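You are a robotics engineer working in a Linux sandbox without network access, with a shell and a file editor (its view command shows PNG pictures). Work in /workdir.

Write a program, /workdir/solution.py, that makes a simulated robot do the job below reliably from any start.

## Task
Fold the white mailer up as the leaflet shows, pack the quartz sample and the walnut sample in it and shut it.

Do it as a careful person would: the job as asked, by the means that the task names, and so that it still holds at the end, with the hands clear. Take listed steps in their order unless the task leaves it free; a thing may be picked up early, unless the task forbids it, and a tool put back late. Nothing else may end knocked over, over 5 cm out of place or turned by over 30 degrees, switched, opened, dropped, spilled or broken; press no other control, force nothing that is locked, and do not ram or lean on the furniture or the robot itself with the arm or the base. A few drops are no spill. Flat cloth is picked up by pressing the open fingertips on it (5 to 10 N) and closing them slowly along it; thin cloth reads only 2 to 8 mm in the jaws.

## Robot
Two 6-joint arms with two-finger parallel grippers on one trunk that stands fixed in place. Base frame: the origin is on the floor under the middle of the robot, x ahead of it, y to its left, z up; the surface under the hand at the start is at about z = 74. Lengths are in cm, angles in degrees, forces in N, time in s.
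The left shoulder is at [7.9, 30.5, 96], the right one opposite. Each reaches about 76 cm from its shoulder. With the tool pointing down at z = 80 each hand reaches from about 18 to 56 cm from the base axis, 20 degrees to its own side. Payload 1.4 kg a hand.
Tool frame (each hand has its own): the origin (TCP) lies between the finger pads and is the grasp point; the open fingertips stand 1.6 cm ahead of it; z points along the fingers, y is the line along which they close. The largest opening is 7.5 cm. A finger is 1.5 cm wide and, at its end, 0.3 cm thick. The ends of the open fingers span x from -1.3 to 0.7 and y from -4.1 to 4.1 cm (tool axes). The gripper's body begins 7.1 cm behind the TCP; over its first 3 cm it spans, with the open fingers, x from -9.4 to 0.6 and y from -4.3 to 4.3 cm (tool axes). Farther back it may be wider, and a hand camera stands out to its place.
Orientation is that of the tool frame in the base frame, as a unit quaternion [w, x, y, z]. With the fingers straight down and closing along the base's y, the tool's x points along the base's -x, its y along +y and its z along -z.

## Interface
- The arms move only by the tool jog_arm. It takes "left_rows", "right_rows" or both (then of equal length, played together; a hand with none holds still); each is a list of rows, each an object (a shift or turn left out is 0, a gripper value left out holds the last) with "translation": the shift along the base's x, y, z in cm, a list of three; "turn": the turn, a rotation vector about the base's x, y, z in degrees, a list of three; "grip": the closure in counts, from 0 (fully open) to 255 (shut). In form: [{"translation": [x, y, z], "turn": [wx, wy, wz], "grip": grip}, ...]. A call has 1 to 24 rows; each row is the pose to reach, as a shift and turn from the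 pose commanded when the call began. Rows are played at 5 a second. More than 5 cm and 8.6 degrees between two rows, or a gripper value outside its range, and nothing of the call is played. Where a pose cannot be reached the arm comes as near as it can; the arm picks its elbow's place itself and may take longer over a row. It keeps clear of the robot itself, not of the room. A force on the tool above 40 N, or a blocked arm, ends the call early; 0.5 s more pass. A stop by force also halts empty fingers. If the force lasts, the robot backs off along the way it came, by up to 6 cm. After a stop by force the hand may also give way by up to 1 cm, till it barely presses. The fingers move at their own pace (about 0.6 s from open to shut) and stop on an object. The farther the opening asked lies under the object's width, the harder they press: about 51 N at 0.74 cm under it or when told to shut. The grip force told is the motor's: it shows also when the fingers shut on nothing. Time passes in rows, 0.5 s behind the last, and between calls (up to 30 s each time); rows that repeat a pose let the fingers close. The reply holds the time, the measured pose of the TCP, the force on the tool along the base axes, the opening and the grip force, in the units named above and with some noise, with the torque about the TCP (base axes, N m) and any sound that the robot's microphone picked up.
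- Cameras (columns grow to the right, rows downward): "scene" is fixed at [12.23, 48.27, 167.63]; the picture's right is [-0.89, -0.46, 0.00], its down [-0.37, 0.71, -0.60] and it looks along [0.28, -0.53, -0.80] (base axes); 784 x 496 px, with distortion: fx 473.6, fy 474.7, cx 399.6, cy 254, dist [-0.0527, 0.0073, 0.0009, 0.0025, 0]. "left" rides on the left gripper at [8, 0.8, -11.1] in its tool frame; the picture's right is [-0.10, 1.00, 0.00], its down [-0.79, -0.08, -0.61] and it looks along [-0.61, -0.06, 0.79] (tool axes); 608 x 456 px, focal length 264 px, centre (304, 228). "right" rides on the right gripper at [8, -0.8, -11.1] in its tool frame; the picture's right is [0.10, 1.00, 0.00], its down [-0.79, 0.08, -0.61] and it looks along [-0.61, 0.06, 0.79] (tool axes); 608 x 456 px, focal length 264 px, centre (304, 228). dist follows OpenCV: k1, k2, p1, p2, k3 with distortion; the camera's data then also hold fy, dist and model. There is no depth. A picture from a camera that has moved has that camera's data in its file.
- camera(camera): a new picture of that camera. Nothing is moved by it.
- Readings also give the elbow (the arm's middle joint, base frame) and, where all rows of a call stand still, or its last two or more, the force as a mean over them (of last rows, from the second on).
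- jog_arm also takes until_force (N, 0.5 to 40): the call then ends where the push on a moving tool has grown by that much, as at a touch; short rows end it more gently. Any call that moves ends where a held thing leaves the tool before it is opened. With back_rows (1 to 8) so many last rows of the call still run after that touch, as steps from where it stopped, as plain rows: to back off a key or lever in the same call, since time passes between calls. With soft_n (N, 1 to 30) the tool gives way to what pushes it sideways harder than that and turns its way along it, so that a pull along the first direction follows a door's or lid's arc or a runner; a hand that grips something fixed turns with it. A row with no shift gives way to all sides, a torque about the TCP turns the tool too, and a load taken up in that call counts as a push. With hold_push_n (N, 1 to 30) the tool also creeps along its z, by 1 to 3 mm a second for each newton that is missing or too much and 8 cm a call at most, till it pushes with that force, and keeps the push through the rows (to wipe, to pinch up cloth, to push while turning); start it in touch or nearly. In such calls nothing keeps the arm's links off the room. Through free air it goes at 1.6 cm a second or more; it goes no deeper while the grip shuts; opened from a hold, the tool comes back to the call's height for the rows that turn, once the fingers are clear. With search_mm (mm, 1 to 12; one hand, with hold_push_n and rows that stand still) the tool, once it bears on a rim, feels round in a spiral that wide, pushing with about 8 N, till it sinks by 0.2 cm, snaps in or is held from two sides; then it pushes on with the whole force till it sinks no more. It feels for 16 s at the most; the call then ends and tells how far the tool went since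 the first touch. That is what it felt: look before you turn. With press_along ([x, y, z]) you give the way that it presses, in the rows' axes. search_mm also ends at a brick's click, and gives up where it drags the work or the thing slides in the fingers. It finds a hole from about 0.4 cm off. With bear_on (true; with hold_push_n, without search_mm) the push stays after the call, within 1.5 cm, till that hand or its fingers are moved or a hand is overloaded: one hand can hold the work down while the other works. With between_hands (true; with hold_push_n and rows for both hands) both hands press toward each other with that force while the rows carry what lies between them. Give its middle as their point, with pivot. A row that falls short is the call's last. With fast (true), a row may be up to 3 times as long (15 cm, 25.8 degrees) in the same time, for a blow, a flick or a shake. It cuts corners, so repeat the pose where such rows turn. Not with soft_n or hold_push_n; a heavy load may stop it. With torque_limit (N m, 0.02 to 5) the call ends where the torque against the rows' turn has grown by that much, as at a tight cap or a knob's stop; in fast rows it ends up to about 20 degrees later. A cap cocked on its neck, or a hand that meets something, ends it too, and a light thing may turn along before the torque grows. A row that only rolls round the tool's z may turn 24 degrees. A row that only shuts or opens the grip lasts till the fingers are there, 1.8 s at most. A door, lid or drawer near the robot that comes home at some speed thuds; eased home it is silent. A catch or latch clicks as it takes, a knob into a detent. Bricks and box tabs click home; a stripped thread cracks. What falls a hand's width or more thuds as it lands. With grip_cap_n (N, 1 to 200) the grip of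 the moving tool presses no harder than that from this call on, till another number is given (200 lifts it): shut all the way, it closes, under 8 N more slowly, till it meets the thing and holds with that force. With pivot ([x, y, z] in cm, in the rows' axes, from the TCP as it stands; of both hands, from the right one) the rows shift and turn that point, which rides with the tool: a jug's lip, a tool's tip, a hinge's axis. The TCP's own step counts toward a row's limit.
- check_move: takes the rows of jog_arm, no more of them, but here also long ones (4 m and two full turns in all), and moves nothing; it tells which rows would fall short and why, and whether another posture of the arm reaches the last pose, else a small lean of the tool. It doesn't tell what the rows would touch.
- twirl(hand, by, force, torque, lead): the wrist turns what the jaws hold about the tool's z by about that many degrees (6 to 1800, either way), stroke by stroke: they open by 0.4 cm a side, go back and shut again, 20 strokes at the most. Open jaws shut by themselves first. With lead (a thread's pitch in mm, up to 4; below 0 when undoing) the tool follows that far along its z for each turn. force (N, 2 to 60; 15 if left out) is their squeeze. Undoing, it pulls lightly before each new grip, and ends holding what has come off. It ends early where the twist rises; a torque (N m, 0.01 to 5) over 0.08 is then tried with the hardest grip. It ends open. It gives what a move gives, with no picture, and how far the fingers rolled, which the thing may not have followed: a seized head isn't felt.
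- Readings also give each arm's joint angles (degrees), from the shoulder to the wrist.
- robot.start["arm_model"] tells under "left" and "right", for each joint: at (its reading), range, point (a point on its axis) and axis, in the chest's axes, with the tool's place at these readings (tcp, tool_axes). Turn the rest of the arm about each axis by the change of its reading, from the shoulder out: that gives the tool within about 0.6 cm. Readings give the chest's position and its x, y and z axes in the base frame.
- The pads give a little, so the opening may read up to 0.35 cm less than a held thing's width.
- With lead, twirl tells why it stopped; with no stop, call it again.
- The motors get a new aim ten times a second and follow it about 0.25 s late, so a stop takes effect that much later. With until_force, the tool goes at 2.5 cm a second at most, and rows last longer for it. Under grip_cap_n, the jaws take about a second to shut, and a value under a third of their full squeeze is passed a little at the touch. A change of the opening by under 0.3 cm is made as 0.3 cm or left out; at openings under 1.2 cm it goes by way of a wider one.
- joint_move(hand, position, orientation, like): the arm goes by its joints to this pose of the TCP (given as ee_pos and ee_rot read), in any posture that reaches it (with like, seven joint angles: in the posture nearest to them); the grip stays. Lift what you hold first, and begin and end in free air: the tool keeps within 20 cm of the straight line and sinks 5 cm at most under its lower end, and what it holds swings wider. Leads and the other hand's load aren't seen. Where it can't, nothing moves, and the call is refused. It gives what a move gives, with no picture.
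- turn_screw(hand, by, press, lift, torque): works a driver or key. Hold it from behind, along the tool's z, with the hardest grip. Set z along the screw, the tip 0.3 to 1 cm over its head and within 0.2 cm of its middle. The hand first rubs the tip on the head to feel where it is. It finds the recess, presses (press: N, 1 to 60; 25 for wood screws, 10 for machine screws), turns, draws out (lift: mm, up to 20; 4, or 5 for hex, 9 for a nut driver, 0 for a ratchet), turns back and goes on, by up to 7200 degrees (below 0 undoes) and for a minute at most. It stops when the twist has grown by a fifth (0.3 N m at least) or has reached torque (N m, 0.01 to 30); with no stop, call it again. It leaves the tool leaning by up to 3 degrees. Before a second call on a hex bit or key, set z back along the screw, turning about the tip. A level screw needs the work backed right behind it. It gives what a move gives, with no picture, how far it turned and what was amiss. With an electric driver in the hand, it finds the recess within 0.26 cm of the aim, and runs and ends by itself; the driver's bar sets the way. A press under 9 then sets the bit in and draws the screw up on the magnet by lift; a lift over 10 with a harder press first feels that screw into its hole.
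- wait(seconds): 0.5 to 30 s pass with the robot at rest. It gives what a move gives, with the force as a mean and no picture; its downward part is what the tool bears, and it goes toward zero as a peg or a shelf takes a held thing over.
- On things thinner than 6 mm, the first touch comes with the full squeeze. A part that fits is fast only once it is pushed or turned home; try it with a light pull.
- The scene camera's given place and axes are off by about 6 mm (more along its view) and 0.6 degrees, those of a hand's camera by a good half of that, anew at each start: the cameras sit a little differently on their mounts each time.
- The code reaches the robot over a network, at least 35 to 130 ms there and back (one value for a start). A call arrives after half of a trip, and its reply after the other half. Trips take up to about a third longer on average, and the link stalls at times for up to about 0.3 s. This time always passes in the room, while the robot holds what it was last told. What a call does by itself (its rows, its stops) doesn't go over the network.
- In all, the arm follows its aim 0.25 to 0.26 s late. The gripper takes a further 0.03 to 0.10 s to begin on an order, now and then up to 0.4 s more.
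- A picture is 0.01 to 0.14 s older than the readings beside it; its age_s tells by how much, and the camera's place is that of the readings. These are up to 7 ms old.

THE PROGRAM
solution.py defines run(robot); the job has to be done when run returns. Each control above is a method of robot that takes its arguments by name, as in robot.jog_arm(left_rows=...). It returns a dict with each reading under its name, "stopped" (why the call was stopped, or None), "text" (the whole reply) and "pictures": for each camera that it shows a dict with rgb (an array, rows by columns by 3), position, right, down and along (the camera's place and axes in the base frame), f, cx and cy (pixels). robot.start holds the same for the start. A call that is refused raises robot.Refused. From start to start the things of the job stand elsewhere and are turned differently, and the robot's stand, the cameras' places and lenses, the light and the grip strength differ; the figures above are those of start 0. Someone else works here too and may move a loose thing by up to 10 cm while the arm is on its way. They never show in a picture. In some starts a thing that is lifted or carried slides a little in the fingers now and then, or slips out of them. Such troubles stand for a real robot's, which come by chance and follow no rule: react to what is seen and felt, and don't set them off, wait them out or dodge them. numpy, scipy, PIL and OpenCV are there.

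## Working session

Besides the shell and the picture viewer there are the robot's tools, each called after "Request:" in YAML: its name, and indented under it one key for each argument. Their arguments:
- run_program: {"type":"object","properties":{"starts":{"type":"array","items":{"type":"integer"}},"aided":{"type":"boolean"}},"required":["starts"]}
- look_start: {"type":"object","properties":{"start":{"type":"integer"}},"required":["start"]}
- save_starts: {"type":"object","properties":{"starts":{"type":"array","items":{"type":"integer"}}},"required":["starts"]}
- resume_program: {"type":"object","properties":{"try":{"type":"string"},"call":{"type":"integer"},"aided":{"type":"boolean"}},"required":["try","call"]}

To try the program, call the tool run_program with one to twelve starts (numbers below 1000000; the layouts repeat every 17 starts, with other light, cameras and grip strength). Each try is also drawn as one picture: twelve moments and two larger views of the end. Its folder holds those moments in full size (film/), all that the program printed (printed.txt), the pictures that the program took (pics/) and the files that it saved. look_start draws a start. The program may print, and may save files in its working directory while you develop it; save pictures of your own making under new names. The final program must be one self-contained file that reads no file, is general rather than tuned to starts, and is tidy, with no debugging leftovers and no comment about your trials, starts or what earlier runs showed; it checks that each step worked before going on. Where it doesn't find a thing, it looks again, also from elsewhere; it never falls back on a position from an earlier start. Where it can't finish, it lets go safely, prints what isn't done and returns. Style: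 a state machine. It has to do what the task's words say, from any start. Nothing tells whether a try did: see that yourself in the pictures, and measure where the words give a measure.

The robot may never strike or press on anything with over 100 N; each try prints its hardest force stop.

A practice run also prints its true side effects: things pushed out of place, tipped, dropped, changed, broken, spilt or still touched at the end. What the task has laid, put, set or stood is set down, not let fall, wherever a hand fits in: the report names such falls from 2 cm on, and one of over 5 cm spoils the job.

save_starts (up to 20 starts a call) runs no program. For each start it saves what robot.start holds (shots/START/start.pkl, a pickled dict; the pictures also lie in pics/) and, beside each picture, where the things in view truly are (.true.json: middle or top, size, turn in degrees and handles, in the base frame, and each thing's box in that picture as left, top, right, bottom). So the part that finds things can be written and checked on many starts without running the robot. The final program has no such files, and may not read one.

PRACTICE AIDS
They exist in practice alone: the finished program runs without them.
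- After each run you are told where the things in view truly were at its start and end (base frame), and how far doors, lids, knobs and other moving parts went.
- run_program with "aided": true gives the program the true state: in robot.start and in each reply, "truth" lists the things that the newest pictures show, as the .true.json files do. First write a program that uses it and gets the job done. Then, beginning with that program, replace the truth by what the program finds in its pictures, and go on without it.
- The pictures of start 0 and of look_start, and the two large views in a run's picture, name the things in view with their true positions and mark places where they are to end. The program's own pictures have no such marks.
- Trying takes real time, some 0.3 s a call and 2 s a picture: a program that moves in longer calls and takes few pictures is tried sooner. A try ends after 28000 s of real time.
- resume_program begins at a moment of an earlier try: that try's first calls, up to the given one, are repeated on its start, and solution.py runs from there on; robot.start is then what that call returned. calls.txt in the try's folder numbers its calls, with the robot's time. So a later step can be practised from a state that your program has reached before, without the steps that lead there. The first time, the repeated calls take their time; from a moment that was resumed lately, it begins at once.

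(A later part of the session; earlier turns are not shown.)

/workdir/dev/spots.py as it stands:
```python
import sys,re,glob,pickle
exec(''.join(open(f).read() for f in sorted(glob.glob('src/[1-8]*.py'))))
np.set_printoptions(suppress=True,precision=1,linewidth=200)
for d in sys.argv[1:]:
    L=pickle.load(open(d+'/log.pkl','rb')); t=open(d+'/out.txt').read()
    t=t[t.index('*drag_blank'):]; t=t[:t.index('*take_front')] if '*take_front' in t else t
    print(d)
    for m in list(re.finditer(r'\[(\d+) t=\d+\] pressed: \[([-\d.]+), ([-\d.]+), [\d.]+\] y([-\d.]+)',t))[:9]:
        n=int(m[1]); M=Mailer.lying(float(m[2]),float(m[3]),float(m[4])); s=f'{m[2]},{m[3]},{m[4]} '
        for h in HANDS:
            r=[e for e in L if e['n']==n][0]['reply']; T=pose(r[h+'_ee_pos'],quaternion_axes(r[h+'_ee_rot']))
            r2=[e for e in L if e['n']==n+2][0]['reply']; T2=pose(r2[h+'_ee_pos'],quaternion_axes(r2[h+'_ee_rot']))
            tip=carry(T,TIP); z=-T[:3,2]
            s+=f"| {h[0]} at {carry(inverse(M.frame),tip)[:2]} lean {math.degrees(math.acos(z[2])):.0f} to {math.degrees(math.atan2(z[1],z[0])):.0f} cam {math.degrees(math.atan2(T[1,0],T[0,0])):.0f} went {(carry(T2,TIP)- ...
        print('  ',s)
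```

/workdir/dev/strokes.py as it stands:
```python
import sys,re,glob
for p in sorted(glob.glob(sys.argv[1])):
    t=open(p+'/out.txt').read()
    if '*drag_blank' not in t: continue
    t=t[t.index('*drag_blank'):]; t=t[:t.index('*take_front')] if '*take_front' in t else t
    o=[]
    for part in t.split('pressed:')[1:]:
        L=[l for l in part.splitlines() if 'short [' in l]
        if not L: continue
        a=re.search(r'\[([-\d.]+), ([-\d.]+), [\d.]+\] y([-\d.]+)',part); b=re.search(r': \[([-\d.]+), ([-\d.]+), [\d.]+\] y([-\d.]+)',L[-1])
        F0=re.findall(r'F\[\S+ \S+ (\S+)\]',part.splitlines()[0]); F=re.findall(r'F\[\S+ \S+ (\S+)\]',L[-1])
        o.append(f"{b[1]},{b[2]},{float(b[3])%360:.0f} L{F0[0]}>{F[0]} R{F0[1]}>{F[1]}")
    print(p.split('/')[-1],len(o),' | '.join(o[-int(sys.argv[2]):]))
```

Request:
run_program:
  starts: [340002,425019,340001,425014,340004,340003,340008,340012]
  aided: true

```text
start 340002: the program ran to its end; ended at 331 s after 171 calls; force stops 0; side effects: none; picture: runs/076_start340002/film.png
truly, at the start (base frame, cm): white mailer middle [53.5, 13.6, 74.1], turned 126.0 degrees; quartz sample middle [28.4, 30.8, 74.9], turned 176.0 degrees; white mailer inside top [53.2, 13.4, 74.3], turned 126.0 degrees; walnut sample middle [45.6, -16.4, 74.9], turned 115.0 degrees; white mailer right back ear middle [39.5, 18.1, 74.1], turned to 0.0 degrees (shut 90.0, open 0.0); white mailer right lid wing middle [32.9, 12.1, 74.1], turned to 0.0 degrees (shut 90.0, open 0.0); white mailer right inner wall middle [41.7, 29.6, 74.1], turned to 0.0 degrees (shut 90.0, open 0.0); white mailer right wall top middle [43.8, 26.9, 74.1], turned to 0.0 degrees (shut 90.0, open 0.0); white mailer right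 outer wall middle [45.8, 24.1, 74.1], turned to -0.0 degrees (shut 90.0, open 0.0); white mailer back wall middle [46.4, 8.4, 74.1], turned to -0.0 degrees (shut 90.0, open 0.0); white mailer lid middle [39.5, 3.2, 74.1], turned to -0.0 degrees (shut 90.0, open 0.0); white mailer right front ear middle [53.4, 28.4, 74.1], turned to -0.0 degrees (shut 90.0, open 0.0); white mailer tuck flap middle [32.8, -1.7, 74.1], turned to -0.0 degrees (shut 90.0, open 0.0); white mailer front wall middle [60.6, 18.8, 74.1], turned to 0.0 degrees (shut 90.0, open 0.0); mailer leaflet middle [68.8, -43.4, 87.3], turned -91.0 degrees; white mailer left lid wing middle [46.0, -5.7, 74.1], turned to 0.0 degrees (shut 90.0, open 0.0)
truly, at the end (base frame, cm): white mailer middle [31.5, 17.3, 74.2], turned 174.0 degrees; quartz sample middle [46.1, 49.5, 74.9], turned -179.0 degrees; white mailer inside top [31.4, 16.9, 74.3], turned 174.0 degrees; walnut sample middle [29.2, -49.7, 74.9], turned -180.0 degrees; white mailer front wall middle [32.4, 26.0, 74.2], turned to 0.0 degrees (shut 90.0, open 0.0); white mailer right front ear middle [20.4, 27.1, 74.2], turned to 0.0 degrees (shut 90.0, open 0.0); white mailer lid middle [29.7, -0.1, 74.1], turned to 0.0 degrees (shut 90.0, open 0.0); white mailer right outer wall middle [18.5, 18.6, 74.2], turned to 0.0 degrees (shut 90.0, open 0.0); white mailer back wall middle [30.6, 8.5, 74.2], turned to -0.0 degrees (shut 90.0, open 0.0); white mailer tuck flap middle [28.9, -8.3, 74.2], turned to 0.0 degrees (shut 90.0, open 0.0); white mailer left front ear middle [44.3, 24.7, 74.2], turned to 0.0 degrees (shut 90.0, open 0.0); white mailer right wall top middle [15.1, 18.9, 74.2], turned to 0.1 degrees (shut 90.0, open 0.0); white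 mailer left outer wall middle [44.4, 16.0, 74.2], turned to 0.0 degrees (shut 90.0, open 0.0); white mailer left lid wing middle [40.7, -1.2, 74.2], turned to 0.1 degrees (shut 90.0, open 0.0); white mailer right lid wing middle [18.8, 1.0, 74.2], turned to 0.1 degrees (shut 90.0, open 0.0); white mailer right back ear middle [18.7, 9.9, 74.2], turned to 0.1 degrees (shut 90.0, open 0.0)
truly, parts that move: white mailer right back ear turns from 90 (shut) to 0 (open) degrees: 0 at the start, 0 to 0.1 on the way, 0.1 at the end; white mailer right lid wing turns from 90 (shut) to 0 (open) degrees: 0 at the start, 0 to 0.1 on the way, 0.1 at the end; white mailer right inner wall turns from 90 (shut) to 0 (open) degrees: 0 at the start, 0 to 0 on the way, -0 at the end; white mailer right wall top turns from 90 (shut) to 0 (open) degrees: 0 at the start, 0 to 0.2 on the way, 0.1 at the end; white mailer right outer wall turns from 90 (shut) to 0 (open) degrees: -0 at the start, -0 to -0 on the way, 0 at the end; white mailer back wall turns from 90 (shut) to 0 (open) degrees: -0 at the start, -0 to -0 on the way, -0 at the end; white mailer lid turns from 90 (shut) to 0 (open) degrees: -0 at the start, -0 to -0 on the way, 0 at the end; white mailer right front ear turns from 90 (shut) to 0 (open) degrees: -0 at the start, -0 to 0.1 on the way, 0 at the end

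start 425019: the program ran to its end; ended at 397 s after 226 calls; force stops 7, the hardest at 46 N; side effects: none; picture: runs/076_start425019/film.png
truly, at the start (base frame, cm): white mailer middle [53.5, 13.6, 74.1], turned 126.0 degrees; quartz sample middle [28.4, 30.8, 74.9], turned 176.0 degrees; white mailer inside top [53.2, 13.4, 74.3], turned 126.0 degrees; walnut sample middle [45.6, -16.4, 74.9], turned 115.0 degrees; white mailer right back ear middle [39.5, 18.1, 74.1], turned to 0.0 degrees (shut 90.0, open 0.0); white mailer right lid wing middle [32.9, 12.1, 74.1], turned to 0.0 degrees (shut 90.0, open 0.0); white mailer right wall top middle [43.8, 26.9, 74.1], turned to 0.0 degrees (shut 90.0, open 0.0); white mailer right inner wall middle [41.7, 29.6, 74.1], turned to 0.0 degrees (shut 90.0, open 0.0); white mailer right outer wall middle [45.8, 24.1, 74.1], turned to -0.0 degrees (shut 90.0, open 0.0); white mailer back wall middle [46.4, 8.4, 74.1], turned to -0.0 degrees (shut 90.0, open 0.0); white mailer lid middle [39.5, 3.2, 74.1], turned to -0.0 degrees (shut 90.0, open 0.0); white mailer right front ear middle [53.4, 28.4, 74.1], turned to -0.0 degrees (shut 90.0, open 0.0); white mailer tuck flap middle [32.8, -1.7, 74.1], turned to -0.0 degrees (shut 90.0, open 0.0); white mailer front wall middle [60.6, 18.8, 74.1], turned to 0.0 degrees (shut 90.0, open 0.0); white mailer left lid wing middle [46.0, -5.7, 74.1], turned to 0.0 degrees (shut 90.0, open 0.0); white mailer left back ear middle [53.7, -1.2, 74.1], turned to 0.0 degrees (shut 90.0, open 0.0)
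truly, at the end (base frame, cm): white mailer middle [31.5, 17.2, 74.2], turned 175.0 degrees; quartz sample middle [45.4, 49.8, 74.9], turned -179.0 degrees; white mailer inside top [31.5, 16.8, 74.3], turned 175.0 degrees; walnut sample middle [29.9, -50.0, 74.9], turned -180.0 degrees; white mailer front wall middle [32.4, 25.9, 74.2], turned to -0.0 degrees (shut 90.0, open 0.0); white mailer right front ear middle [20.4, 26.9, 74.2], turned to 0.1 degrees (shut 90.0, open 0.0); white mailer lid middle [30.0, -0.2, 74.1], turned to 0.0 degrees (shut 90.0, open 0.0); white mailer right outer wall middle [18.6, 18.3, 74.2], turned to 0.0 degrees (shut 90.0, open 0.0); white mailer back wall middle [30.7, 8.4, 74.2], turned to -0.0 degrees (shut 90.0, open 0.0); white mailer tuck flap middle [29.2, -8.5, 74.2], turned to 0.1 degrees (shut 90.0, open 0.0); white mailer left front ear middle [44.3, 24.7, 74.2], turned to 0.1 degrees (shut 90.0, open 0.0); white mailer right wall top middle [15.1, 18.7, 74.2], turned to 0.1 degrees (shut 90.0, open 0.0); white mailer left outer wall middle [44.5, 16.0, 74.2], turned to 0.0 degrees (shut 90.0, open 0.0); white mailer left lid wing middle [40.9, -1.3, 74.2], turned to 0.1 degrees (shut 90.0, open 0.0); white mailer right back ear middle [18.8, 9.6, 74.2], turned to 0.1 degrees (shut 90.0, open 0.0); white mailer right lid wing middle [19.0, 0.8, 74.2], turned to 0.1 degrees (shut 90.0, open 0.0)
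truly, parts that move: white mailer right back ear turns from 90 (shut) to 0 (open) degrees: 0 at the start, 0 to 0.1 on the way, 0.1 at the end; white mailer right lid wing turns from 90 (shut) to 0 (open) degrees: 0 at the start, 0 to 0.1 on the way, 0.1 at the end; white mailer right wall top turns from 90 (shut) to 0 (open) degrees: 0 at the start, 0 to 0.1 on the way, 0.1 at the end; white mailer right inner wall turns from 90 (shut) to 0 (open) degrees: 0 at the start, 0 to 0 on the way, 0 at the end; white mailer right outer wall turns from 90 (shut) to 0 (open) degrees: -0 at the start, -0 to -0 on the way, 0 at the end; white mailer back wall turns from 90 (shut) to 0 (open) degrees: -0 at the start, -0 to -0 on the way, -0 at the end; white mailer lid turns from 90 (shut) to 0 (open) degrees: -0 at the start, -0 to -0 on the way, 0 at the end; white mailer right front ear turns from 90 (shut) to 0 (open) degrees: -0 at the start, -0 to 0.1 on the way, 0.1 at the end
Setback while trying to slide the blank to the edge: a move was cut short.

start 340001: the program ran to its end; ended at 282 s after 141 calls; force stops 0; side effects: none; picture: runs/076_start340001/film.png
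truly, at the start (base frame, cm): white mailer middle [41.5, -7.7, 74.1], turned -74.0 degrees; quartz sample middle [37.2, 21.2, 74.9], turned 24.0 degrees; white mailer inside top [41.9, -7.6, 74.3], turned -74.0 degrees; walnut sample middle [33.5, -48.5, 74.9], turned -23.0 degrees; white mailer left front ear middle [29.9, 1.5, 74.1], turned to -0.0 degrees (shut 90.0, open 0.0); white mailer left outer wall middle [38.0, 4.8, 74.1], turned to -0.0 degrees (shut 90.0, open 0.0); white mailer left wall top middle [37.1, 8.2, 74.1], turned to 0.0 degrees (shut 90.0, open 0.0); white mailer front wall middle [33.1, -10.1, 74.1], turned to 0.0 degrees (shut 90.0, open 0.0); white mailer left inner wall middle [36.2, 11.5, 74.1], turned to 0.0 degrees (shut 90.0, open 0.0); white mailer right front ear middle [36.4, -21.6, 74.1], turned to -0.0 degrees (shut 90.0, open 0.0); white mailer left back ear middle [46.6, 6.2, 74.1], turned to 0.0 degrees (shut 90.0, open 0.0); white mailer right outer wall middle [45.0, -20.2, 74.1], turned to -0.0 degrees (shut 90.0, open 0.0); white mailer back wall middle [50.0, -5.3, 74.1], turned to -0.0 degrees (shut 90.0, open 0.0); white mailer right wall top middle [45.9, -23.6, 74.1], turned to 0.0 degrees (shut 90.0, open 0.0); white mailer right inner wall middle [46.9, -26.9, 74.1], turned to 0.0 degrees (shut 90.0, open 0.0); white mailer left lid wing middle [55.4, 7.6, 74.1], turned to 0.0 degrees (shut 90.0, open 0.0)
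truly, at the end (base frame, cm): white mailer middle [31.5, 16.4, 74.2], turned 177.0 degrees; quartz sample middle [44.6, 49.9, 74.9], turned 2.0 degrees; white mailer inside top [31.5, 16.0, 74.3], turned 177.0 degrees; walnut sample middle [33.5, -48.5, 74.9], turned -23.0 degrees; white mailer front wall middle [31.9, 25.2, 74.2], turned to 0.0 degrees (shut 90.0, open 0.0); white mailer right front ear middle [19.9, 25.6, 74.2], turned to 0.1 degrees (shut 90.0, open 0.0); white mailer lid middle [30.8, -1.0, 74.1], turned to 0.0 degrees (shut 90.0, open 0.0); white mailer right outer wall middle [18.5, 17.0, 74.2], turned to 0.0 degrees (shut 90.0, open 0.0); white mailer back wall middle [31.1, 7.6, 74.2], turned to -0.0 degrees (shut 90.0, open 0.0); white mailer left front ear middle [43.9, 24.6, 74.2], turned to 0.0 degrees (shut 90.0, open 0.0); white mailer tuck flap middle [30.4, -9.3, 74.2], turned to 0.0 degrees (shut 90.0, open 0.0); white mailer left outer wall middle [44.5, 15.9, 74.2], turned to 0.0 degrees (shut 90.0, open 0.0); white mailer right lid wing middle [19.7, -0.5, 74.2], turned to 0.1 degrees (shut 90.0, open 0.0); white mailer right wall top middle [15.1, 17.2, 74.2], turned to 0.1 degrees (shut 90.0, open 0.0); white mailer left lid wing middle [41.8, -1.5, 74.2], turned to 0.1 degrees (shut 90.0, open 0.0); white mailer right back ear middle [19.2, 8.3, 74.2], turned to 0.1 degrees (shut 90.0, open 0.0)
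truly, parts that move: white mailer left front ear turns from 90 (shut) to 0 (open) degrees: -0 at the start, -0 to -0 on the way, 0 at the end; white mailer left outer wall turns from 90 (shut) to 0 (open) degrees: -0 at the start, -0 to -0 on the way, 0 at the end; white mailer left wall top turns from 90 (shut) to 0 (open) degrees: 0 at the start, 0 to 0.2 on the way, 0.2 at the end; white mailer front wall turns from 90 (shut) to 0 (open) degrees: 0 at the start, 0 to 0 on the way, 0 at the end; white mailer left inner wall turns from 90 (shut) to 0 (open) degrees: 0 at the start, 0 to 0 on the way, 0 at the end; white mailer right front ear turns from 90 (shut) to 0 (open) degrees: -0 at the start, -0 to 0.1 on the way, 0.1 at the end; white mailer left back ear turns from 90 (shut) to 0 (open) degrees: 0 at the start, 0 to 0.4 on the way, 0.4 at the end; white mailer right outer wall turns from 90 (shut) to 0 (open) degrees: -0 at the start, -0 to -0 on the way, 0 at the end

start 425014: the program ran to its end; ended at 299 s after 148 calls; force stops 0; side effects: none; picture: runs/076_start425014/film.png
truly, at the start (base frame, cm): white mailer middle [39.6, -15.0, 74.1], turned -40.0 degrees; quartz sample middle [34.7, 11.8, 74.9], turned -13.0 degrees; white mailer inside top [39.9, -14.7, 74.3], turned -40.0 degrees; walnut sample middle [31.5, -42.5, 74.9], turned -55.0 degrees; white mailer left inner wall middle [24.3, -2.3, 74.1], turned to 0.0 degrees (shut 90.0, open 0.0); white mailer left wall top middle [26.9, -4.5, 74.1], turned to 0.0 degrees (shut 90.0, open 0.0); white mailer left outer wall middle [29.6, -6.7, 74.1], turned to -0.0 degrees (shut 90.0, open 0.0); white mailer left back ear middle [35.9, -0.7, 74.1], turned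 to 0.0 degrees (shut 90.0, open 0.0); white mailer left front ear middle [24.9, -14.0, 74.1], turned to -0.0 degrees (shut 90.0, open 0.0); white mailer left lid wing middle [42.3, 5.5, 74.1], turned to 0.0 degrees (shut 90.0, open 0.0); white mailer back wall middle [45.3, -8.2, 74.1], turned to -0.0 degrees (shut 90.0, open 0.0); white mailer front wall middle [34.0, -21.8, 74.1], turned to 0.0 degrees (shut 90.0, open 0.0); white mailer right front ear middle [43.3, -29.3, 74.1], turned to -0.0 degrees (shut 90.0, open 0.0); white mailer lid middle [50.8, -1.6, 74.1], turned to -0.0 degrees (shut 90.0, open 0.0); white mailer tuck flap middle [56.1, 4.8, 74.1], turned to -0.0 degrees (shut 90.0, open 0.0); white mailer right outer wall middle [49.6, -23.3, 74.1], turned to -0.0 degrees (shut 90.0, open 0.0)
truly, at the end (base frame, cm): white mailer middle [30.8, 16.4, 74.2], turned -179.0 degrees; quartz sample middle [45.1, 49.8, 74.9], turned 0.0 degrees; white mailer inside top [30.8, 16.0, 74.3], turned -179.0 degrees; walnut sample middle [30.4, -49.7, 74.9], turned 0.0 degrees; white mailer front wall middle [30.7, 25.1, 74.2], turned to 0.0 degrees (shut 90.0, open 0.0); white mailer lid middle [31.0, -1.1, 74.1], turned to 0.0 degrees (shut 90.0, open 0.0); white mailer right front ear middle [18.7, 24.9, 74.2], turned to 0.1 degrees (shut 90.0, open 0.0); white mailer back wall middle [30.9, 7.5, 74.2], turned to -0.0 degrees (shut 90.0, open 0.0); white mailer left front ear middle [42.7, 25.1, 74.2], turned to 0.0 degrees (shut 90.0, open 0.0); white mailer right outer wall middle [17.8, 16.2, 74.2], turned to -0.0 degrees (shut 90.0, open 0.0); white mailer left outer wall middle [43.8, 16.5, 74.2], turned to 0.0 degrees (shut 90.0, open 0.0); white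 mailer tuck flap middle [31.1, -9.4, 74.2], turned to 0.0 degrees (shut 90.0, open 0.0); white mailer right lid wing middle [19.9, -1.2, 74.2], turned to 0.1 degrees (shut 90.0, open 0.0); white mailer left lid wing middle [42.0, -1.0, 74.2], turned to 0.1 degrees (shut 90.0, open 0.0); white mailer right wall top middle [14.3, 16.2, 74.2], turned to 0.2 degrees (shut 90.0, open 0.0); white mailer right back ear middle [18.9, 7.6, 74.2], turned to 0.1 degrees (shut 90.0, open 0.0)
truly, parts that move: white mailer left inner wall turns from 90 (shut) to 0 (open) degrees: 0 at the start, 0 to 0 on the way, 0 at the end; white mailer left wall top turns from 90 (shut) to 0 (open) degrees: 0 at the start, 0 to 0.2 on the way, 0.2 at the end; white mailer left outer wall turns from 90 (shut) to 0 (open) degrees: -0 at the start, -0 to -0 on the way, 0 at the end; white mailer left back ear turns from 90 (shut) to 0 (open) degrees: 0 at the start, 0 to 0.1 on the way, 0.1 at the end; white mailer left front ear turns from 90 (shut) to 0 (open) degrees: -0 at the start, -0 to -0 on the way, 0 at the end; white mailer left lid wing turns from 90 (shut) to 0 (open) degrees: 0 at the start, 0 to 0.1 on the way, 0.1 at the end; white mailer back wall turns from 90 (shut) to 0 (open) degrees: -0 at the start, -0 to -0 on the way, -0 at the end; white mailer front wall turns from 90 (shut) to 0 (open) degrees: 0 at the start, 0 to 0 on the way, 0 at the end

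start 340004: the program ran to its end; ended at 318 s after 152 calls; force stops 0; side effects: none; picture: runs/076_start340004/film.png
truly, at the start (base frame, cm): white mailer middle [48.4, -5.3, 74.1], turned 31.0 degrees; quartz sample middle [44.7, 41.6, 74.9], turned -149.0 degrees; white mailer inside top [48.2, -4.9, 74.3], turned 31.0 degrees; walnut sample middle [47.5, -38.9, 74.9], turned -168.0 degrees; white mailer left inner wall middle [31.4, -15.6, 74.1], turned to -0.0 degrees (shut 90.0, open 0.0); white mailer left wall top middle [34.3, -13.8, 74.1], turned to -0.0 degrees (shut 90.0, open 0.0); white mailer left outer wall middle [37.3, -12.0, 74.1], turned to -0.0 degrees (shut 90.0, open 0.0); white mailer left back ear middle [33.7, -4.1, 74.1], turned to 0.0 degrees (shut 90.0, open 0.0); white mailer left front ear middle [42.7, -18.9, 74.1], turned to -0.0 degrees (shut 90.0, open 0.0); white mailer left lid wing middle [29.9, 4.0, 74.1], turned to 0.0 degrees (shut 90.0, open 0.0); white mailer back wall middle [43.9, 2.3, 74.1], turned to -0.0 degrees (shut 90.0, open 0.0); white mailer front wall middle [53.0, -12.8, 74.1], turned to 0.0 degrees (shut 90.0, open 0.0); white mailer lid middle [39.4, 9.6, 74.1], turned to -0.0 degrees (shut 90.0, open 0.0); white mailer tuck flap middle [35.1, 16.7, 74.1], turned to -0.0 degrees (shut 90.0, open 0.0); white mailer right back ear middle [54.2, 8.4, 74.1], turned to 0.0 degrees (shut 90.0, open 0.0); white mailer right outer wall middle [59.6, 1.5, 74.1], turned to -0.0 degrees (shut 90.0, open 0.0)
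truly, at the end (base frame, cm): white mailer middle [45.6, 11.1, 74.2], turned 179.0 degrees; quartz sample middle [42.1, 50.1, 74.9], turned -178.0 degrees; white mailer inside top [45.6, 10.7, 74.3], turned 179.0 degrees; walnut sample middle [42.5, -50.0, 74.9], turned -180.0 degrees; white mailer front wall middle [45.7, 19.9, 74.2], turned to -0.0 degrees (shut 90.0, open 0.0); white mailer lid middle [45.4, -6.3, 74.1], turned to 0.0 degrees (shut 90.0, open 0.0); white mailer right front ear middle [33.7, 20.0, 74.2], turned to 0.1 degrees (shut 90.0, open 0.0); white mailer left front ear middle [57.7, 19.6, 74.2], turned to 0.1 degrees (shut 90.0, open 0.0); white mailer right lid wing middle [34.3, -6.2, 74.2], turned to 0.0 degrees (shut 90.0, open 0.0); white mailer back wall middle [45.5, 2.3, 74.2], turned to -0.0 degrees (shut 90.0, open 0.0); white mailer right outer wall middle [32.6, 11.3, 74.2], turned to 0.0 degrees (shut 90.0, open 0.0); white mailer left outer wall middle [58.6, 11.0, 74.2], turned to 0.0 degrees (shut 90.0, open 0.0); white mailer tuck flap middle [45.3, -14.6, 74.2], turned to 0.1 degrees (shut 90.0, open 0.0); white mailer right back ear middle [33.5, 2.6, 74.2], turned to 0.0 degrees (shut 90.0, open 0.0); white mailer right wall top middle [29.1, 11.3, 74.2], turned to 0.0 degrees (shut 90.0, open 0.0); white mailer left wall top middle [62.1, 10.9, 74.2], turned to 0.2 degrees (shut 90.0, open 0.0)
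truly, parts that move: white mailer left inner wall turns from 90 (shut) to 0 (open) degrees: -0 at the start, -0 to -0 on the way, 0 at the end; white mailer left wall top turns from 90 (shut) to 0 (open) degrees: -0 at the start, -0 to 0.3 on the way, 0.2 at the end; white mailer left outer wall turns from 90 (shut) to 0 (open) degrees: -0 at the start, -0 to -0 on the way, 0 at the end; white mailer left back ear turns from 90 (shut) to 0 (open) degrees: 0 at the start, 0 to 0 on the way, 0 at the end; white mailer left front ear turns from 90 (shut) to 0 (open) degrees: -0 at the start, -0 to 0.1 on the way, 0.1 at the end; white mailer left lid wing turns from 90 (shut) to 0 (open) degrees: 0 at the start, 0 to 0 on the way, 0 at the end; white mailer back wall turns from 90 (shut) to 0 (open) degrees: -0 at the start, -0 to -0 on the way, -0 at the end; white mailer front wall turns from 90 (shut) to 0 (open) degrees: 0 at the start, 0 to 0 on the way, -0 at the end

start 340003: the program ran to its end; ended at 217 s after 108 calls; force stops 0; side effects: none; picture: runs/076_start340003/film.png
truly, at the start (base frame, cm): white mailer middle [43.6, -1.7, 74.1], turned -167.0 degrees; quartz sample middle [47.6, 28.5, 74.9], turned 165.0 degrees; white mailer inside top [43.6, -2.1, 74.3], turned -167.0 degrees; walnut sample middle [44.5, -50.4, 74.9], turned -176.0 degrees; white mailer tuck flap middle [49.4, -26.8, 74.1], turned to -0.0 degrees (shut 90.0, open 0.0); white mailer right lid wing middle [36.8, -21.2, 74.1], turned to 0.0 degrees (shut 90.0, open 0.0)
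truly, at the end (base frame, cm): white mailer middle [35.6, 12.9, 74.2], turned -178.0 degrees; quartz sample middle [49.4, 49.7, 74.9], turned -179.0 degrees; white mailer inside top [35.7, 12.5, 74.3], turned -178.0 degrees; walnut sample middle [44.5, -50.4, 74.9], turned -176.0 degrees; white mailer front wall middle [35.3, 21.7, 74.2], turned to 0.0 degrees (shut 90.0, open 0.0); white mailer lid middle [36.2, -4.6, 74.1], turned to 0.0 degrees (shut 90.0, open 0.0); white mailer left front ear middle [47.3, 22.0, 74.2], turned to 0.0 degrees (shut 90.0, open 0.0); white mailer right front ear middle [23.4, 21.1, 74.2], turned to 0.0 degrees (shut 90.0, open 0.0); white mailer back wall middle [35.9, 4.1, 74.2], turned to -0.0 degrees (shut 90.0, open 0.0); white mailer left outer wall middle [48.6, 13.3, 74.2], turned to 0.0 degrees (shut 90.0, open 0.0); white mailer right outer wall middle [22.6, 12.4, 74.2], turned to 0.0 degrees (shut 90.0, open 0.0); white mailer tuck flap middle [36.5, -12.8, 74.2], turned to 0.1 degrees (shut 90.0, open 0.0); white mailer right lid wing middle [25.2, -5.0, 74.2], turned to 0.1 degrees (shut 90.0, open 0.0); white mailer left lid wing middle [47.3, -4.2, 74.2], turned to 0.1 degrees (shut 90.0, open 0.0); white mailer left wall top middle [52.1, 13.4, 74.2], turned to 0.0 degrees (shut 90.0, open 0.0); white mailer right wall top middle [19.2, 12.3, 74.2], turned to -0.0 degrees (shut 90.0, open 0.0)
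truly, parts that move: white mailer tuck flap turns from 90 (shut) to 0 (open) degrees: -0 at the start, -0 to 0.1 on the way, 0.1 at the end; white mailer right lid wing turns from 90 (shut) to 0 (open) degrees: 0 at the start, 0 to 0.1 on the way, 0.1 at the end; white mailer lid turns from 90 (shut) to 0 (open) degrees: -0 at the start, -0 to -0 on the way, 0 at the end; white mailer right back ear turns from 90 (shut) to 0 (open) degrees: 0 at the start, 0 to 0.1 on the way, 0.1 at the end; white mailer back wall turns from 90 (shut) to 0 (open) degrees: -0 at the start, -0 to -0 on the way, -0 at the end; white mailer left lid wing turns from 90 (shut) to 0 (open) degrees: 0 at the start, 0 to 0.1 on the way, 0.1 at the end; white mailer front wall turns from 90 (shut) to 0 (open) degrees: 0 at the start, -0.1 to 0 on the way, 0 at the end; white mailer left front ear turns from 90 (shut) to 0 (open) degrees: -0 at the start, -0 to -0 on the way, 0 at the end

start 340008: the program ran to its end; ended at 257 s after 130 calls; force stops 0; side effects: none; picture: runs/076_start340008/film.png
truly, at the start (base frame, cm): white mailer middle [45.5, -9.2, 74.1], turned -124.0 degrees; quartz sample middle [55.4, 28.0, 74.9], turned -78.0 degrees; white mailer inside top [45.8, -9.4, 74.3], turned -124.0 degrees; walnut sample middle [43.3, -39.7, 74.9], turned -2.0 degrees; white mailer right wall top middle [36.2, -22.8, 74.1], turned to 0.0 degrees (shut 90.0, open 0.0); white mailer right outer wall middle [38.2, -19.9, 74.1], turned to -0.0 degrees (shut 90.0, open 0.0); white mailer right inner wall middle [34.3, -25.7, 74.1], turned to 0.0 degrees (shut 90.0, open 0.0); white mailer right front ear middle [31.6, -14.3, 74.1], turned to -0.0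 degrees (shut 90.0, open 0.0); white mailer right back ear middle [45.9, -24.0, 74.1], turned to 0.0 degrees (shut 90.0, open 0.0); white mailer front wall middle [38.2, -4.3, 74.1], turned to 0.0 degrees (shut 90.0, open 0.0); white mailer back wall middle [52.8, -14.1, 74.1], turned to -0.0 degrees (shut 90.0, open 0.0); white mailer right lid wing middle [53.8, -28.1, 74.1], turned to 0.0 degrees (shut 90.0, open 0.0); white mailer lid middle [59.9, -18.9, 74.1], turned to -0.0 degrees (shut 90.0, open 0.0); white mailer left front ear middle [45.0, 5.6, 74.1], turned to -0.0 degrees (shut 90.0, open 0.0); white mailer left outer wall middle [52.7, 1.6, 74.1], turned to -0.0 degrees (shut 90.0, open 0.0); white mailer left back ear middle [59.3, -4.1, 74.1], turned to 0.0 degrees (shut 90.0, open 0.0)
truly, at the end (base frame, cm): white mailer middle [40.3, 11.9, 74.2], turned -177.0 degrees; quartz sample middle [37.2, 50.0, 74.9], turned 0.0 degrees; white mailer inside top [40.3, 11.5, 74.3], turned -177.0 degrees; walnut sample middle [37.4, -50.0, 74.9], turned -2.0 degrees; white mailer front wall middle [39.8, 20.6, 74.2], turned to 0.0 degrees (shut 90.0, open 0.0); white mailer left front ear middle [51.8, 21.2, 74.2], turned to 0.0 degrees (shut 90.0, open 0.0); white mailer lid middle [41.3, -5.5, 74.1], turned to 0.0 degrees (shut 90.0, open 0.0); white mailer right front ear middle [27.8, 19.9, 74.2], turned to 0.1 degrees (shut 90.0, open 0.0); white mailer left outer wall middle [53.3, 12.6, 74.2], turned to 0.0 degrees (shut 90.0, open 0.0); white mailer back wall middle [40.8, 3.1, 74.2], turned to -0.0 degrees (shut 90.0, open 0.0); white mailer right outer wall middle [27.3, 11.1, 74.2], turned to 0.0 degrees (shut 90.0, open 0.0); white mailer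 tuck flap middle [41.8, -13.8, 74.2], turned to 0.1 degrees (shut 90.0, open 0.0); white mailer right lid wing middle [30.3, -6.2, 74.2], turned to 0.1 degrees (shut 90.0, open 0.0); white mailer left wall top middle [56.8, 12.8, 74.2], turned to 0.1 degrees (shut 90.0, open 0.0); white mailer left lid wing middle [52.3, -4.9, 74.2], turned to 0.1 degrees (shut 90.0, open 0.0); white mailer right wall top middle [23.8, 10.9, 74.2], turned to -0.0 degrees (shut 90.0, open 0.0)
truly, parts that move: white mailer right wall top turns from 90 (shut) to 0 (open) degrees: 0 at the start, 0 to 0 on the way, -0 at the end; white mailer right outer wall turns from 90 (shut) to 0 (open) degrees: -0 at the start, -0 to -0 on the way, 0 at the end; white mailer right inner wall turns from 90 (shut) to 0 (open) degrees: 0 at the start, 0 to 0 on the way, 0 at the end; white mailer right front ear turns from 90 (shut) to 0 (open) degrees: -0 at the start, -0 to 0.1 on the way, 0.1 at the end; white mailer right back ear turns from 90 (shut) to 0 (open) degrees: 0 at the start, 0 to 0.1 on the way, 0.1 at the end; white mailer front wall turns from 90 (shut) to 0 (open) degrees: 0 at the start, 0 to 0 on the way, 0 at the end; white mailer back wall turns from 90 (shut) to 0 (open) degrees: -0 at the start, -0 to -0 on the way, -0 at the end; white mailer right lid wing turns from 90 (shut) to 0 (open) degrees: 0 at the start, 0 to 0.1 on the way, 0.1 at the end

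start 340012: the program ran to its end; ended at 248 s after 126 calls; force stops 0; side effects: none; picture: runs/076_start340012/film.png
truly, at the start (base frame, cm): white mailer middle [38.3, -0.4, 74.1], turned -58.0 degrees; quartz sample middle [57.8, 34.8, 74.9], turned -142.0 degrees; white mailer inside top [38.6, -0.2, 74.3], turned -58.0 degrees; walnut sample middle [37.7, -33.0, 74.9], turned -42.0 degrees; white mailer left wall top middle [29.6, 13.6, 74.1], turned to 0.0 degrees (shut 90.0, open 0.0); white mailer left inner wall middle [27.8, 16.5, 74.1], turned to 0.0 degrees (shut 90.0, open 0.0); white mailer left outer wall middle [31.4, 10.6, 74.1], turned to -0.0 degrees (shut 90.0, open 0.0); white mailer left back ear middle [39.3, 14.4, 74.1], turned to 0.0 degrees (shut 90.0, open 0.0); white mailer front wall middle [30.9, -5.0, 74.1], turned to 0.0 degrees (shut 90.0, open 0.0); white mailer left front ear middle [24.6, 5.2, 74.1], turned to -0.0 degrees (shut 90.0, open 0.0); white mailer right front ear middle [37.3, -15.2, 74.1], turned to -0.0 degrees (shut 90.0, open 0.0); white mailer left lid wing middle [47.3, 18.2, 74.1], turned to 0.0 degrees (shut 90.0, open 0.0); white mailer back wall middle [45.8, 4.2, 74.1], turned to -0.0 degrees (shut 90.0, open 0.0); white mailer right outer wall middle [45.2, -11.4, 74.1], turned to -0.0 degrees (shut 90.0, open 0.0); white mailer right wall top middle [47.0, -14.4, 74.1], turned to 0.0 degrees (shut 90.0, open 0.0); white mailer lid middle [53.1, 8.8, 74.1], turned to -0.0 degrees (shut 90.0, open 0.0)
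truly, at the end (base frame, cm): white mailer middle [34.9, 13.2, 74.2], turned -174.0 degrees; quartz sample middle [49.4, 49.9, 74.9], turned 180.0 degrees; white mailer inside top [34.9, 12.8, 74.3], turned -174.0 degrees; walnut sample middle [32.0, -50.0, 74.9], turned -2.0 degrees; white mailer front wall middle [34.0, 22.0, 74.2], turned to 0.0 degrees (shut 90.0, open 0.0); white mailer lid middle [36.6, -4.1, 74.1], turned to 0.0 degrees (shut 90.0, open 0.0); white mailer left front ear middle [46.0, 23.0, 74.2], turned to 0.0 degrees (shut 90.0, open 0.0); white mailer right front ear middle [22.1, 20.7, 74.2], turned to 0.1 degrees (shut 90.0, open 0.0); white mailer left outer wall middle [47.8, 14.5, 74.2], turned to 0.0 degrees (shut 90.0, open 0.0); white mailer back wall middle [35.7, 4.4, 74.2], turned to -0.0 degrees (shut 90.0, open 0.0); white mailer right outer wall middle [21.9, 12.0, 74.2], turned to 0.0 degrees (shut 90.0, open 0.0); white mailer right lid wing middle [25.6, -5.2, 74.2], turned to 0.1 degrees (shut 90.0, open 0.0); white mailer tuck flap middle [37.4, -12.4, 74.2], turned to 0.0 degrees (shut 90.0, open 0.0); white mailer left wall top middle [51.3, 14.8, 74.2], turned to 0.1 degrees (shut 90.0, open 0.0); white mailer left lid wing middle [47.5, -3.1, 74.2], turned to 0.1 degrees (shut 90.0, open 0.0); white mailer right back ear middle [23.8, 3.4, 74.2], turned to 0.1 degrees (shut 90.0, open 0.0)
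truly, parts that move: white mailer left wall top turns from 90 (shut) to 0 (open) degrees: 0 at the start, 0 to 0.1 on the way, 0.1 at the end; white mailer left inner wall turns from 90 (shut) to 0 (open) degrees: 0 at the start, 0 to 0 on the way, -0 at the end; white mailer left outer wall turns from 90 (shut) to 0 (open) degrees: -0 at the start, -0 to -0 on the way, 0 at the end; white mailer left back ear turns from 90 (shut) to 0 (open) degrees: 0 at the start, 0 to 0 on the way, 0 at the end; white mailer front wall turns from 90 (shut) to 0 (open) degrees: 0 at the start, 0 to 0 on the way, 0 at the end; white mailer left front ear turns from 90 (shut) to 0 (open) degrees: -0 at the start, -0.1 to -0 on the way, 0 at the end; white mailer right front ear turns from 90 (shut) to 0 (open) degrees: -0 at the start, -0 to 0.1 on the way, 0.1 at the end; white mailer left lid wing turns from 90 (shut) to 0 (open) degrees: 0 at the start, 0 to 0.1 on the way, 0.1 at the end
```

```bash
cd /workdir && python dev/strokes.py 'runs/076_*' 8; grep -h "SETBACK\|FAIL\|   !" runs/076_*/out.txt | cut -c1-200
```

```text
076_start340001 5 35.2,4.3,288 L4>7 R14>3 | 34.6,7.7,246 L13>10 R5>7 | 38.6,9.9,206 L20>7 R8>5 | 38.7,11.0,186 L9>7 R10>7 | 31.5,16.4,177 L9>13 R11>21
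076_start340002 7 43.2,10.4,128 L10>9 R5>13 | 40.5,12.4,160 L7>13 R12>10 | 33.4,17.1,170 L12>15 R9>10 | 32.8,17.2,171 L21>15 R4>7 | 32.6,17.2,172 L18>14 R8>7 | 32.1,17.3,173 L21>16 R4>7 | 31.5,17.3,174 L20>11 R6>7
076_start340003 2 37.0,9.7,184 L7>2 R11>15 | 35.6,12.9,182 L12>7 R13>16
076_start340004 5 51.9,6.5,77 L8>2 R23>5 | 51.5,10.6,119 L5>7 R12>6 | 48.0,13.4,157 L4>9 R14>18 | 46.1,11.4,175 L8>8 R8>5 | 45.6,11.1,179 L13>9 R6>5
076_start340008 3 39.6,5.6,237 L6>7 R12>2 | 41.0,10.7,196 L22>9 R7>7 | 40.3,11.9,183 L11>6 R13>8
076_start340012 3 32.6,8.1,253 L14>8 R6>13 | 35.5,11.9,205 L25>6 R7>12 | 34.9,13.2,186 L18>11 R9>11
076_start425014 5 36.3,-1.9,322 L7>4 R13>14 | 32.4,5.3,278 L16>5 R9>9 | 33.8,10.1,237 L15>11 R10>9 | 35.1,12.0,202 L12>6 R7>9 | 31.0,16.3,181 L8>7 R14>22
076_start425019 11 32.6,17.2,173 L13>14 R7>8 | 31.9,17.2,174 L16>17 R6>7 | 31.8,17.2,174 L29>22 R7>3 | 31.7,17.2,174 L31>21 R8>3 | 31.7,17.2,174 L36>22 R8>3 | 31.7,17.2,174 L29>22 R9>2 | 31.6,17.2,175 L38>21 R6>3 | 31.6,17.2,175 L32>21 R5>3
FAIL RuntimeError('until') ['run:2159', 't:2265']
FAIL RuntimeError('until') ['run:2159', 't:2265']
FAIL RuntimeError('until') ['run:2159', 't:2265']
FAIL RuntimeError('until') ['run:2159', 't:2265']
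FAIL RuntimeError('until') ['run:2159', 't:2265']
FAIL RuntimeError('until') ['run:2159', 't:2265']
FAIL RuntimeError('until') ['run:2159', 't:2265']
   ! 149 stopped in row 2 (left hand): the force on the tool passed its limit at 42 N (the readings {}
   ! 159 stopped in row 4 (left hand): the force on the tool passed its limit at 42 N (the readings {}
   ! 169 stopped in row 4 (left hand): the force on the tool passed its limit at 42 N (the readings {}
   ! 178 stopped in row 6 (left hand): the force on the tool passed its limit at 40 N (the readings {}
[178 t=328 w17.5] *SETBACK a move was cut short: [31.7, 17.2, 74.2] y174.0 t0  | l s[0 0 0] F[2 0 4] o0.0 | r s[0 0 0] F[0 -0 2] o0.0
   ! 197 stopped in row 3 (left hand): the force on the tool passed its limit at 43 N (the readings {}
   ! 207 stopped in row 2 (left hand): the force on the tool passed its limit at 46 N (the readings {}
   ! 217 stopped in row 3 (left hand): the force on the tool passed its limit at 46 N (the readings {}
FAIL RuntimeError('until') ['run:2159', 't:2265']
```

```bash
cd /workdir && sed -i 's/\[:9\]:/[:12]:/' dev/spots.py && python dev/spots.py runs/076_start425019 runs/076_start340002; grep -n "pressed\|short \[\|   !" runs/076_start425019/out.txt | sed -n 10,60p | cut -c1-250
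```

```text
runs/076_start425019
   53.5,13.6,126.0 | l at [12.3 -3.2] lean 16 to 154 cam 177 went [-13.3  -4.8] | r at [-10.8  17.8] lean 13 to -63 cam -96 went [-12.7  -3.6] 
   42.8,10.4,127.0 | l at [ 3. -9.] lean 14 to 95 cam 112 went [-15.1   1.2] | r at [-3.2 19.1] lean 13 to -107 cam -135 went [13.9 -2.3] 
   39.9,12.5,166.0 | l at [-4.5 -8.6] lean 14 to 96 cam 113 went [-12.1   6.9] | r at [-3.7 18.6] lean 13 to -119 cam -147 went [-6.7  6.2] 
   32.6,17.2,173.0 | l at [-4.6 -8.7] lean 14 to 101 cam 119 went [-0.9  0.2] | r at [-3.4 18.5] lean 13 to -109 cam -137 went [-0.2  0.1] 
   32.5,17.2,173.0 | l at [-4.5 -8.8] lean 13 to 100 cam 119 went [-0.8  0. ] | r at [-3.6 18.5] lean 13 to -110 cam -137 went [-0.3  0.2] 
   31.8,17.2,174.0 | l at [ 4.1 -9.1] lean 25 to 89 cam 124 went [ 0.2 -0.1] | r at [-3.6 18.5] lean 13 to -109 cam -137 went [-0.   0.1] 
   31.7,17.2,174.0 | l at [ 4.6 -8.9] lean 26 to 86 cam 123 went [-0.1  0.1] | r at [-3.7 18.6] lean 13 to -109 cam -137 went [-0.1 -0. ] 
   31.7,17.2,174.0 | l at [ 4.7 -9.2] lean 25 to 86 cam 123 went [-0.1  0. ] | r at [-3.6 18.6] lean 13 to -109 cam -137 went [ 0.  -0.1] 
   31.7,17.2,174.0 | l at [ 4.4 -9.2] lean 25 to 88 cam 123 went [ 0.2 -0. ] | r at [-3.8 18.5] lean 13 to -108 cam -137 went [-0.2  0.2] 
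   31.6,17.2,175.0 | l at [ 4.8 -9.1] lean 26 to 86 cam 124 went [-0.1  0.1] | r at [-3.5 18.6] lean 13 to -108 cam -137 went [-0.  -0.1] 
   31.6,17.2,175.0 | l at [ 4.5 -9.1] lean 25 to 87 cam 123 went [-0.  0.] | r at [-3.4 18.7] lean 13 to -109 cam -137 went [0.1 0. ] 
runs/076_start340002
   53.5,13.6,126.0 | l at [12.7 -2.9] lean 17 to 155 cam 177 went [-13.5  -5. ] | r at [-11.   17.7] lean 13 to -64 cam -96 went [-12.6  -3.8] 
   43.2,10.4,128.0 | l at [ 3.6 -8.7] lean 14 to 96 cam 113 went [-14.6   0.9] | r at [-3.3 19. ] lean 13 to -109 cam -136 went [13.1 -2.1] 
   40.5,12.4,160.0 | l at [-4.  -8.6] lean 14 to 96 cam 113 went [-13.2   7.8] | r at [-3.7 18.6] lean 13 to -119 cam -146 went [-5.   5.9] 
   33.3,17.2,170.0 | l at [-3.9 -8.8] lean 13 to 100 cam 120 went [-1.8  0.3] | r at [-3.8 18.5] lean 13 to -110 cam -138 went [-0.4  0.2] 
   32.8,17.2,171.0 | l at [-4.  -8.8] lean 13 to 101 cam 120 went [-1.2  0.2] | r at [-3.6 18.6] lean 13 to -111 cam -137 went [-0.1  0.1] 
   32.6,17.2,172.0 | l at [-3.9 -8.9] lean 13 to 101 cam 120 went [-0.7 -0. ] | r at [-3.4 18.5] lean 13 to -109 cam -137 went [-0. -0.] 
   32.1,17.3,173.0 | l at [-3.9 -8.7] lean 13 to 100 cam 120 went [-0.7 -0.1] | r at [-3.5 18.6] lean 13 to -110 cam -137 went [-0.  0.] 
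36:[124 t=240] pressed: [32.6, 17.2, 74.2] y173.0 t0  | l s[-0 0 -0.6] F[-2 0 13] o0.0 | r s[0.1 -0.1 -0.3] F[-0 -0 7] o0.0
37:[125 t=241] short [array([-2.67, 0.439, -0]), array([-0.491, -0.11, -0])]: [32.6, 17.2, 74.2] y173.0 t0  | l s[-2.7 0.4 -0.5] F[4 -1 20] o0.0 | r s[-0.5 -0.1 -0.3] F[3 0 10] o0.0
38:[126 t=243] short [array([-2.38, 0.202, -0]), array([-0.411, -0.103, -0])]: [32.6, 17.2, 74.2] y173.0 t0  | l s[-5 0.6 -0.5] F[8 -3 14] o0.0 | r s[-0.9 -0.2 -0.3] F[3 -0 8] o0.0
41:[135 t=260] pressed: [32.5, 17.2, 74.2] y173.0 t0  | l s[0 -0 -0.6] F[-2 0 16] o0.0 | r s[0 -0.1 -0.3] F[-2 -1 6] o0.0
42:[136 t=261] short [array([-2.5, 0.353, -0]), array([-0.456, -0.114, -0])]: [32.5, 17.2, 74.2] y173.0 t0  | l s[-2.5 0.4 -0.5] F[4 -2 18] o0.0 | r s[-0.5 -0.1 -0.3] F[3 1 8] o0.0
43:[137 t=263] short [array([-2.31, 0.293, -0]), array([-0.399, -0.132, -0])]: [32.5, 17.2, 74.2] y173.0 t0  | l s[-4.8 0.6 -0.5] F[6 -2 18] o0.0 | r s[-0.9 -0.2 -0.3] F[3 1 7] o0.0
44:[138 t=265] short [array([-1.12, 0.195, -0]), array([-0.15, -0.133, -0])]: [31.9, 17.2, 74.2] y174.0 t0  | l s[-5.9 0.8 -0.5] F[8 -1 17] o0.0 | r s[-1 -0.4 -0.3] F[2 0 7] o0.0
47:[147 t=280] pressed: [31.8, 17.2, 74.2] y174.0 t0  | l s[0.4 0 -0.5] F[1 4 29] o0.0 | r s[0.1 -0 -0.3] F[-2 -2 7] o0.0
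48:[148 t=282] short [array([-1.47, -0.225, -0]), array([-0.214, -0.0715, -0])]: [31.8, 17.2, 74.2] y174.0 t0  | l s[-1.5 -0.2 -0.4] F[5 9 38] o0.0 | r s[-0.2 -0.1 -0.3] F[3 0 10] o0.0
49:   ! 149 stopped in row 2 (left hand): the force on the tool passed its limit at 42 N (the readings {}
50:[149 t=283] short [array([-1.87, -0.243, -0]), array([-0.267, -0.0602, -0])]: [31.8, 17.2, 74.2] y174.0 t0  | l s[0 0 0] F[1 2 22] o0.02 | r s[0 0 0] F[-0 0 3] o0.0
53:[158 t=297] pressed: [31.7, 17.2, 74.2] y174.0 t0  | l s[0.9 0.1 -0.5] F[2 5 31] o0.0 | r s[0.1 0 -0.2] F[-2 -2 8] o0.0
54:   ! 159 stopped in row 4 (left hand): the force on the tool passed its limit at 42 N (the readings {}
55:[159 t=298] short [array([-1.36, -0.137, -0]), array([-0.188, 0.00832, -0])]: [31.7, 17.2, 74.2] y174.0 t0  | l s[0 0 0] F[2 3 21] o0.0 | r s[0 0 0] F[-0 -1 3] o0.0
58:[168 t=312] pressed: [31.7, 17.2, 74.2] y174.0 t0  | l s[0.9 -0.2 -0.4] F[2 6 36] o0.0 | r s[0.2 0.1 -0.3] F[-2 -2 8] o0.0
59:   ! 169 stopped in row 4 (left hand): the force on the tool passed its limit at 42 N (the readings {}
60:[169 t=314] short [array([-1.42, -0.449, -0]), array([-0.206, 0.0916, -0])]: [31.7, 17.2, 74.2] y174.0 t0  | l s[0 0 0] F[1 4 22] o0.0 | r s[0 0 0] F[0 -1 3] o0.0
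63:   ! 178 stopped in row 6 (left hand): the force on the tool passed its limit at 40 N (the readings {}
72:[195 t=355] pressed: [31.7, 17.2, 74.2] y174.0 t0  | l s[0.6 -0.1 -0.6] F[1 5 29] o0.0 | r s[0 -0 -0.2] F[-1 -1 9] o0.0
73:[196 t=357] short [array([-0.929, -0.414, -0]), array([-0.255, -0.181, -0])]: [31.7, 17.2, 74.2] y174.0 t0  | l s[-0.9 -0.4 -0.4] F[5 7 32] o0.0 | r s[-0.3 -0.2 -0.3] F[-0 -2 9] o0.0
74:   ! 197 stopped in row 3 (left hand): the force on the tool passed its limit at 43 N (the readings {}
75:[197 t=358] short [array([-1.5, -0.477, -0]), array([-0.263, -0.208, -0])]: [31.7, 17.2, 74.2] y174.0 t0  | l s[0 0 0] F[1 3 22] o0.0 | r s[0 0 0] F[-1 -1 2] o0.0
78:[206 t=372] pressed: [31.6, 17.2, 74.2] y175.0 t0  | l s[1.2 -0 -0.4] F[5 7 38] o0.0 | r s[0 -0 -0.3] F[-0 -1 6] o0.0
79:   ! 207 stopped in row 2 (left hand): the force on the tool passed its limit at 46 N (the readings {}
80:[207 t=373] short [array([-0.942, -0.311, -0]), array([-0.346, -0.055, -0])]: [31.6, 17.2, 74.2] y175.0 t0  | l s[0 0 0] F[2 3 21] o0.0 | r s[0 0 0] F[0 -0 3] o0.0
83:[216 t=387] pressed: [31.6, 17.2, 74.2] y175.0 t0  | l s[0.9 0 -0.5] F[2 7 32] o0.0 | r s[0.2 0.1 -0.3] F[1 0 5] o0.0
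84:   ! 217 stopped in row 3 (left hand): the force on the tool passed its limit at 46 N (the readings {}
85:[217 t=388] short [array([-1.25, -0.279, -0]), array([-0.219, 0.136, -0])]: [31.6, 17.2, 74.2] y175.0 t0  | l s[0 0 0] F[2 3 21] o0.0 | r s[0 0 0] F[1 -0 3] o0.0
```

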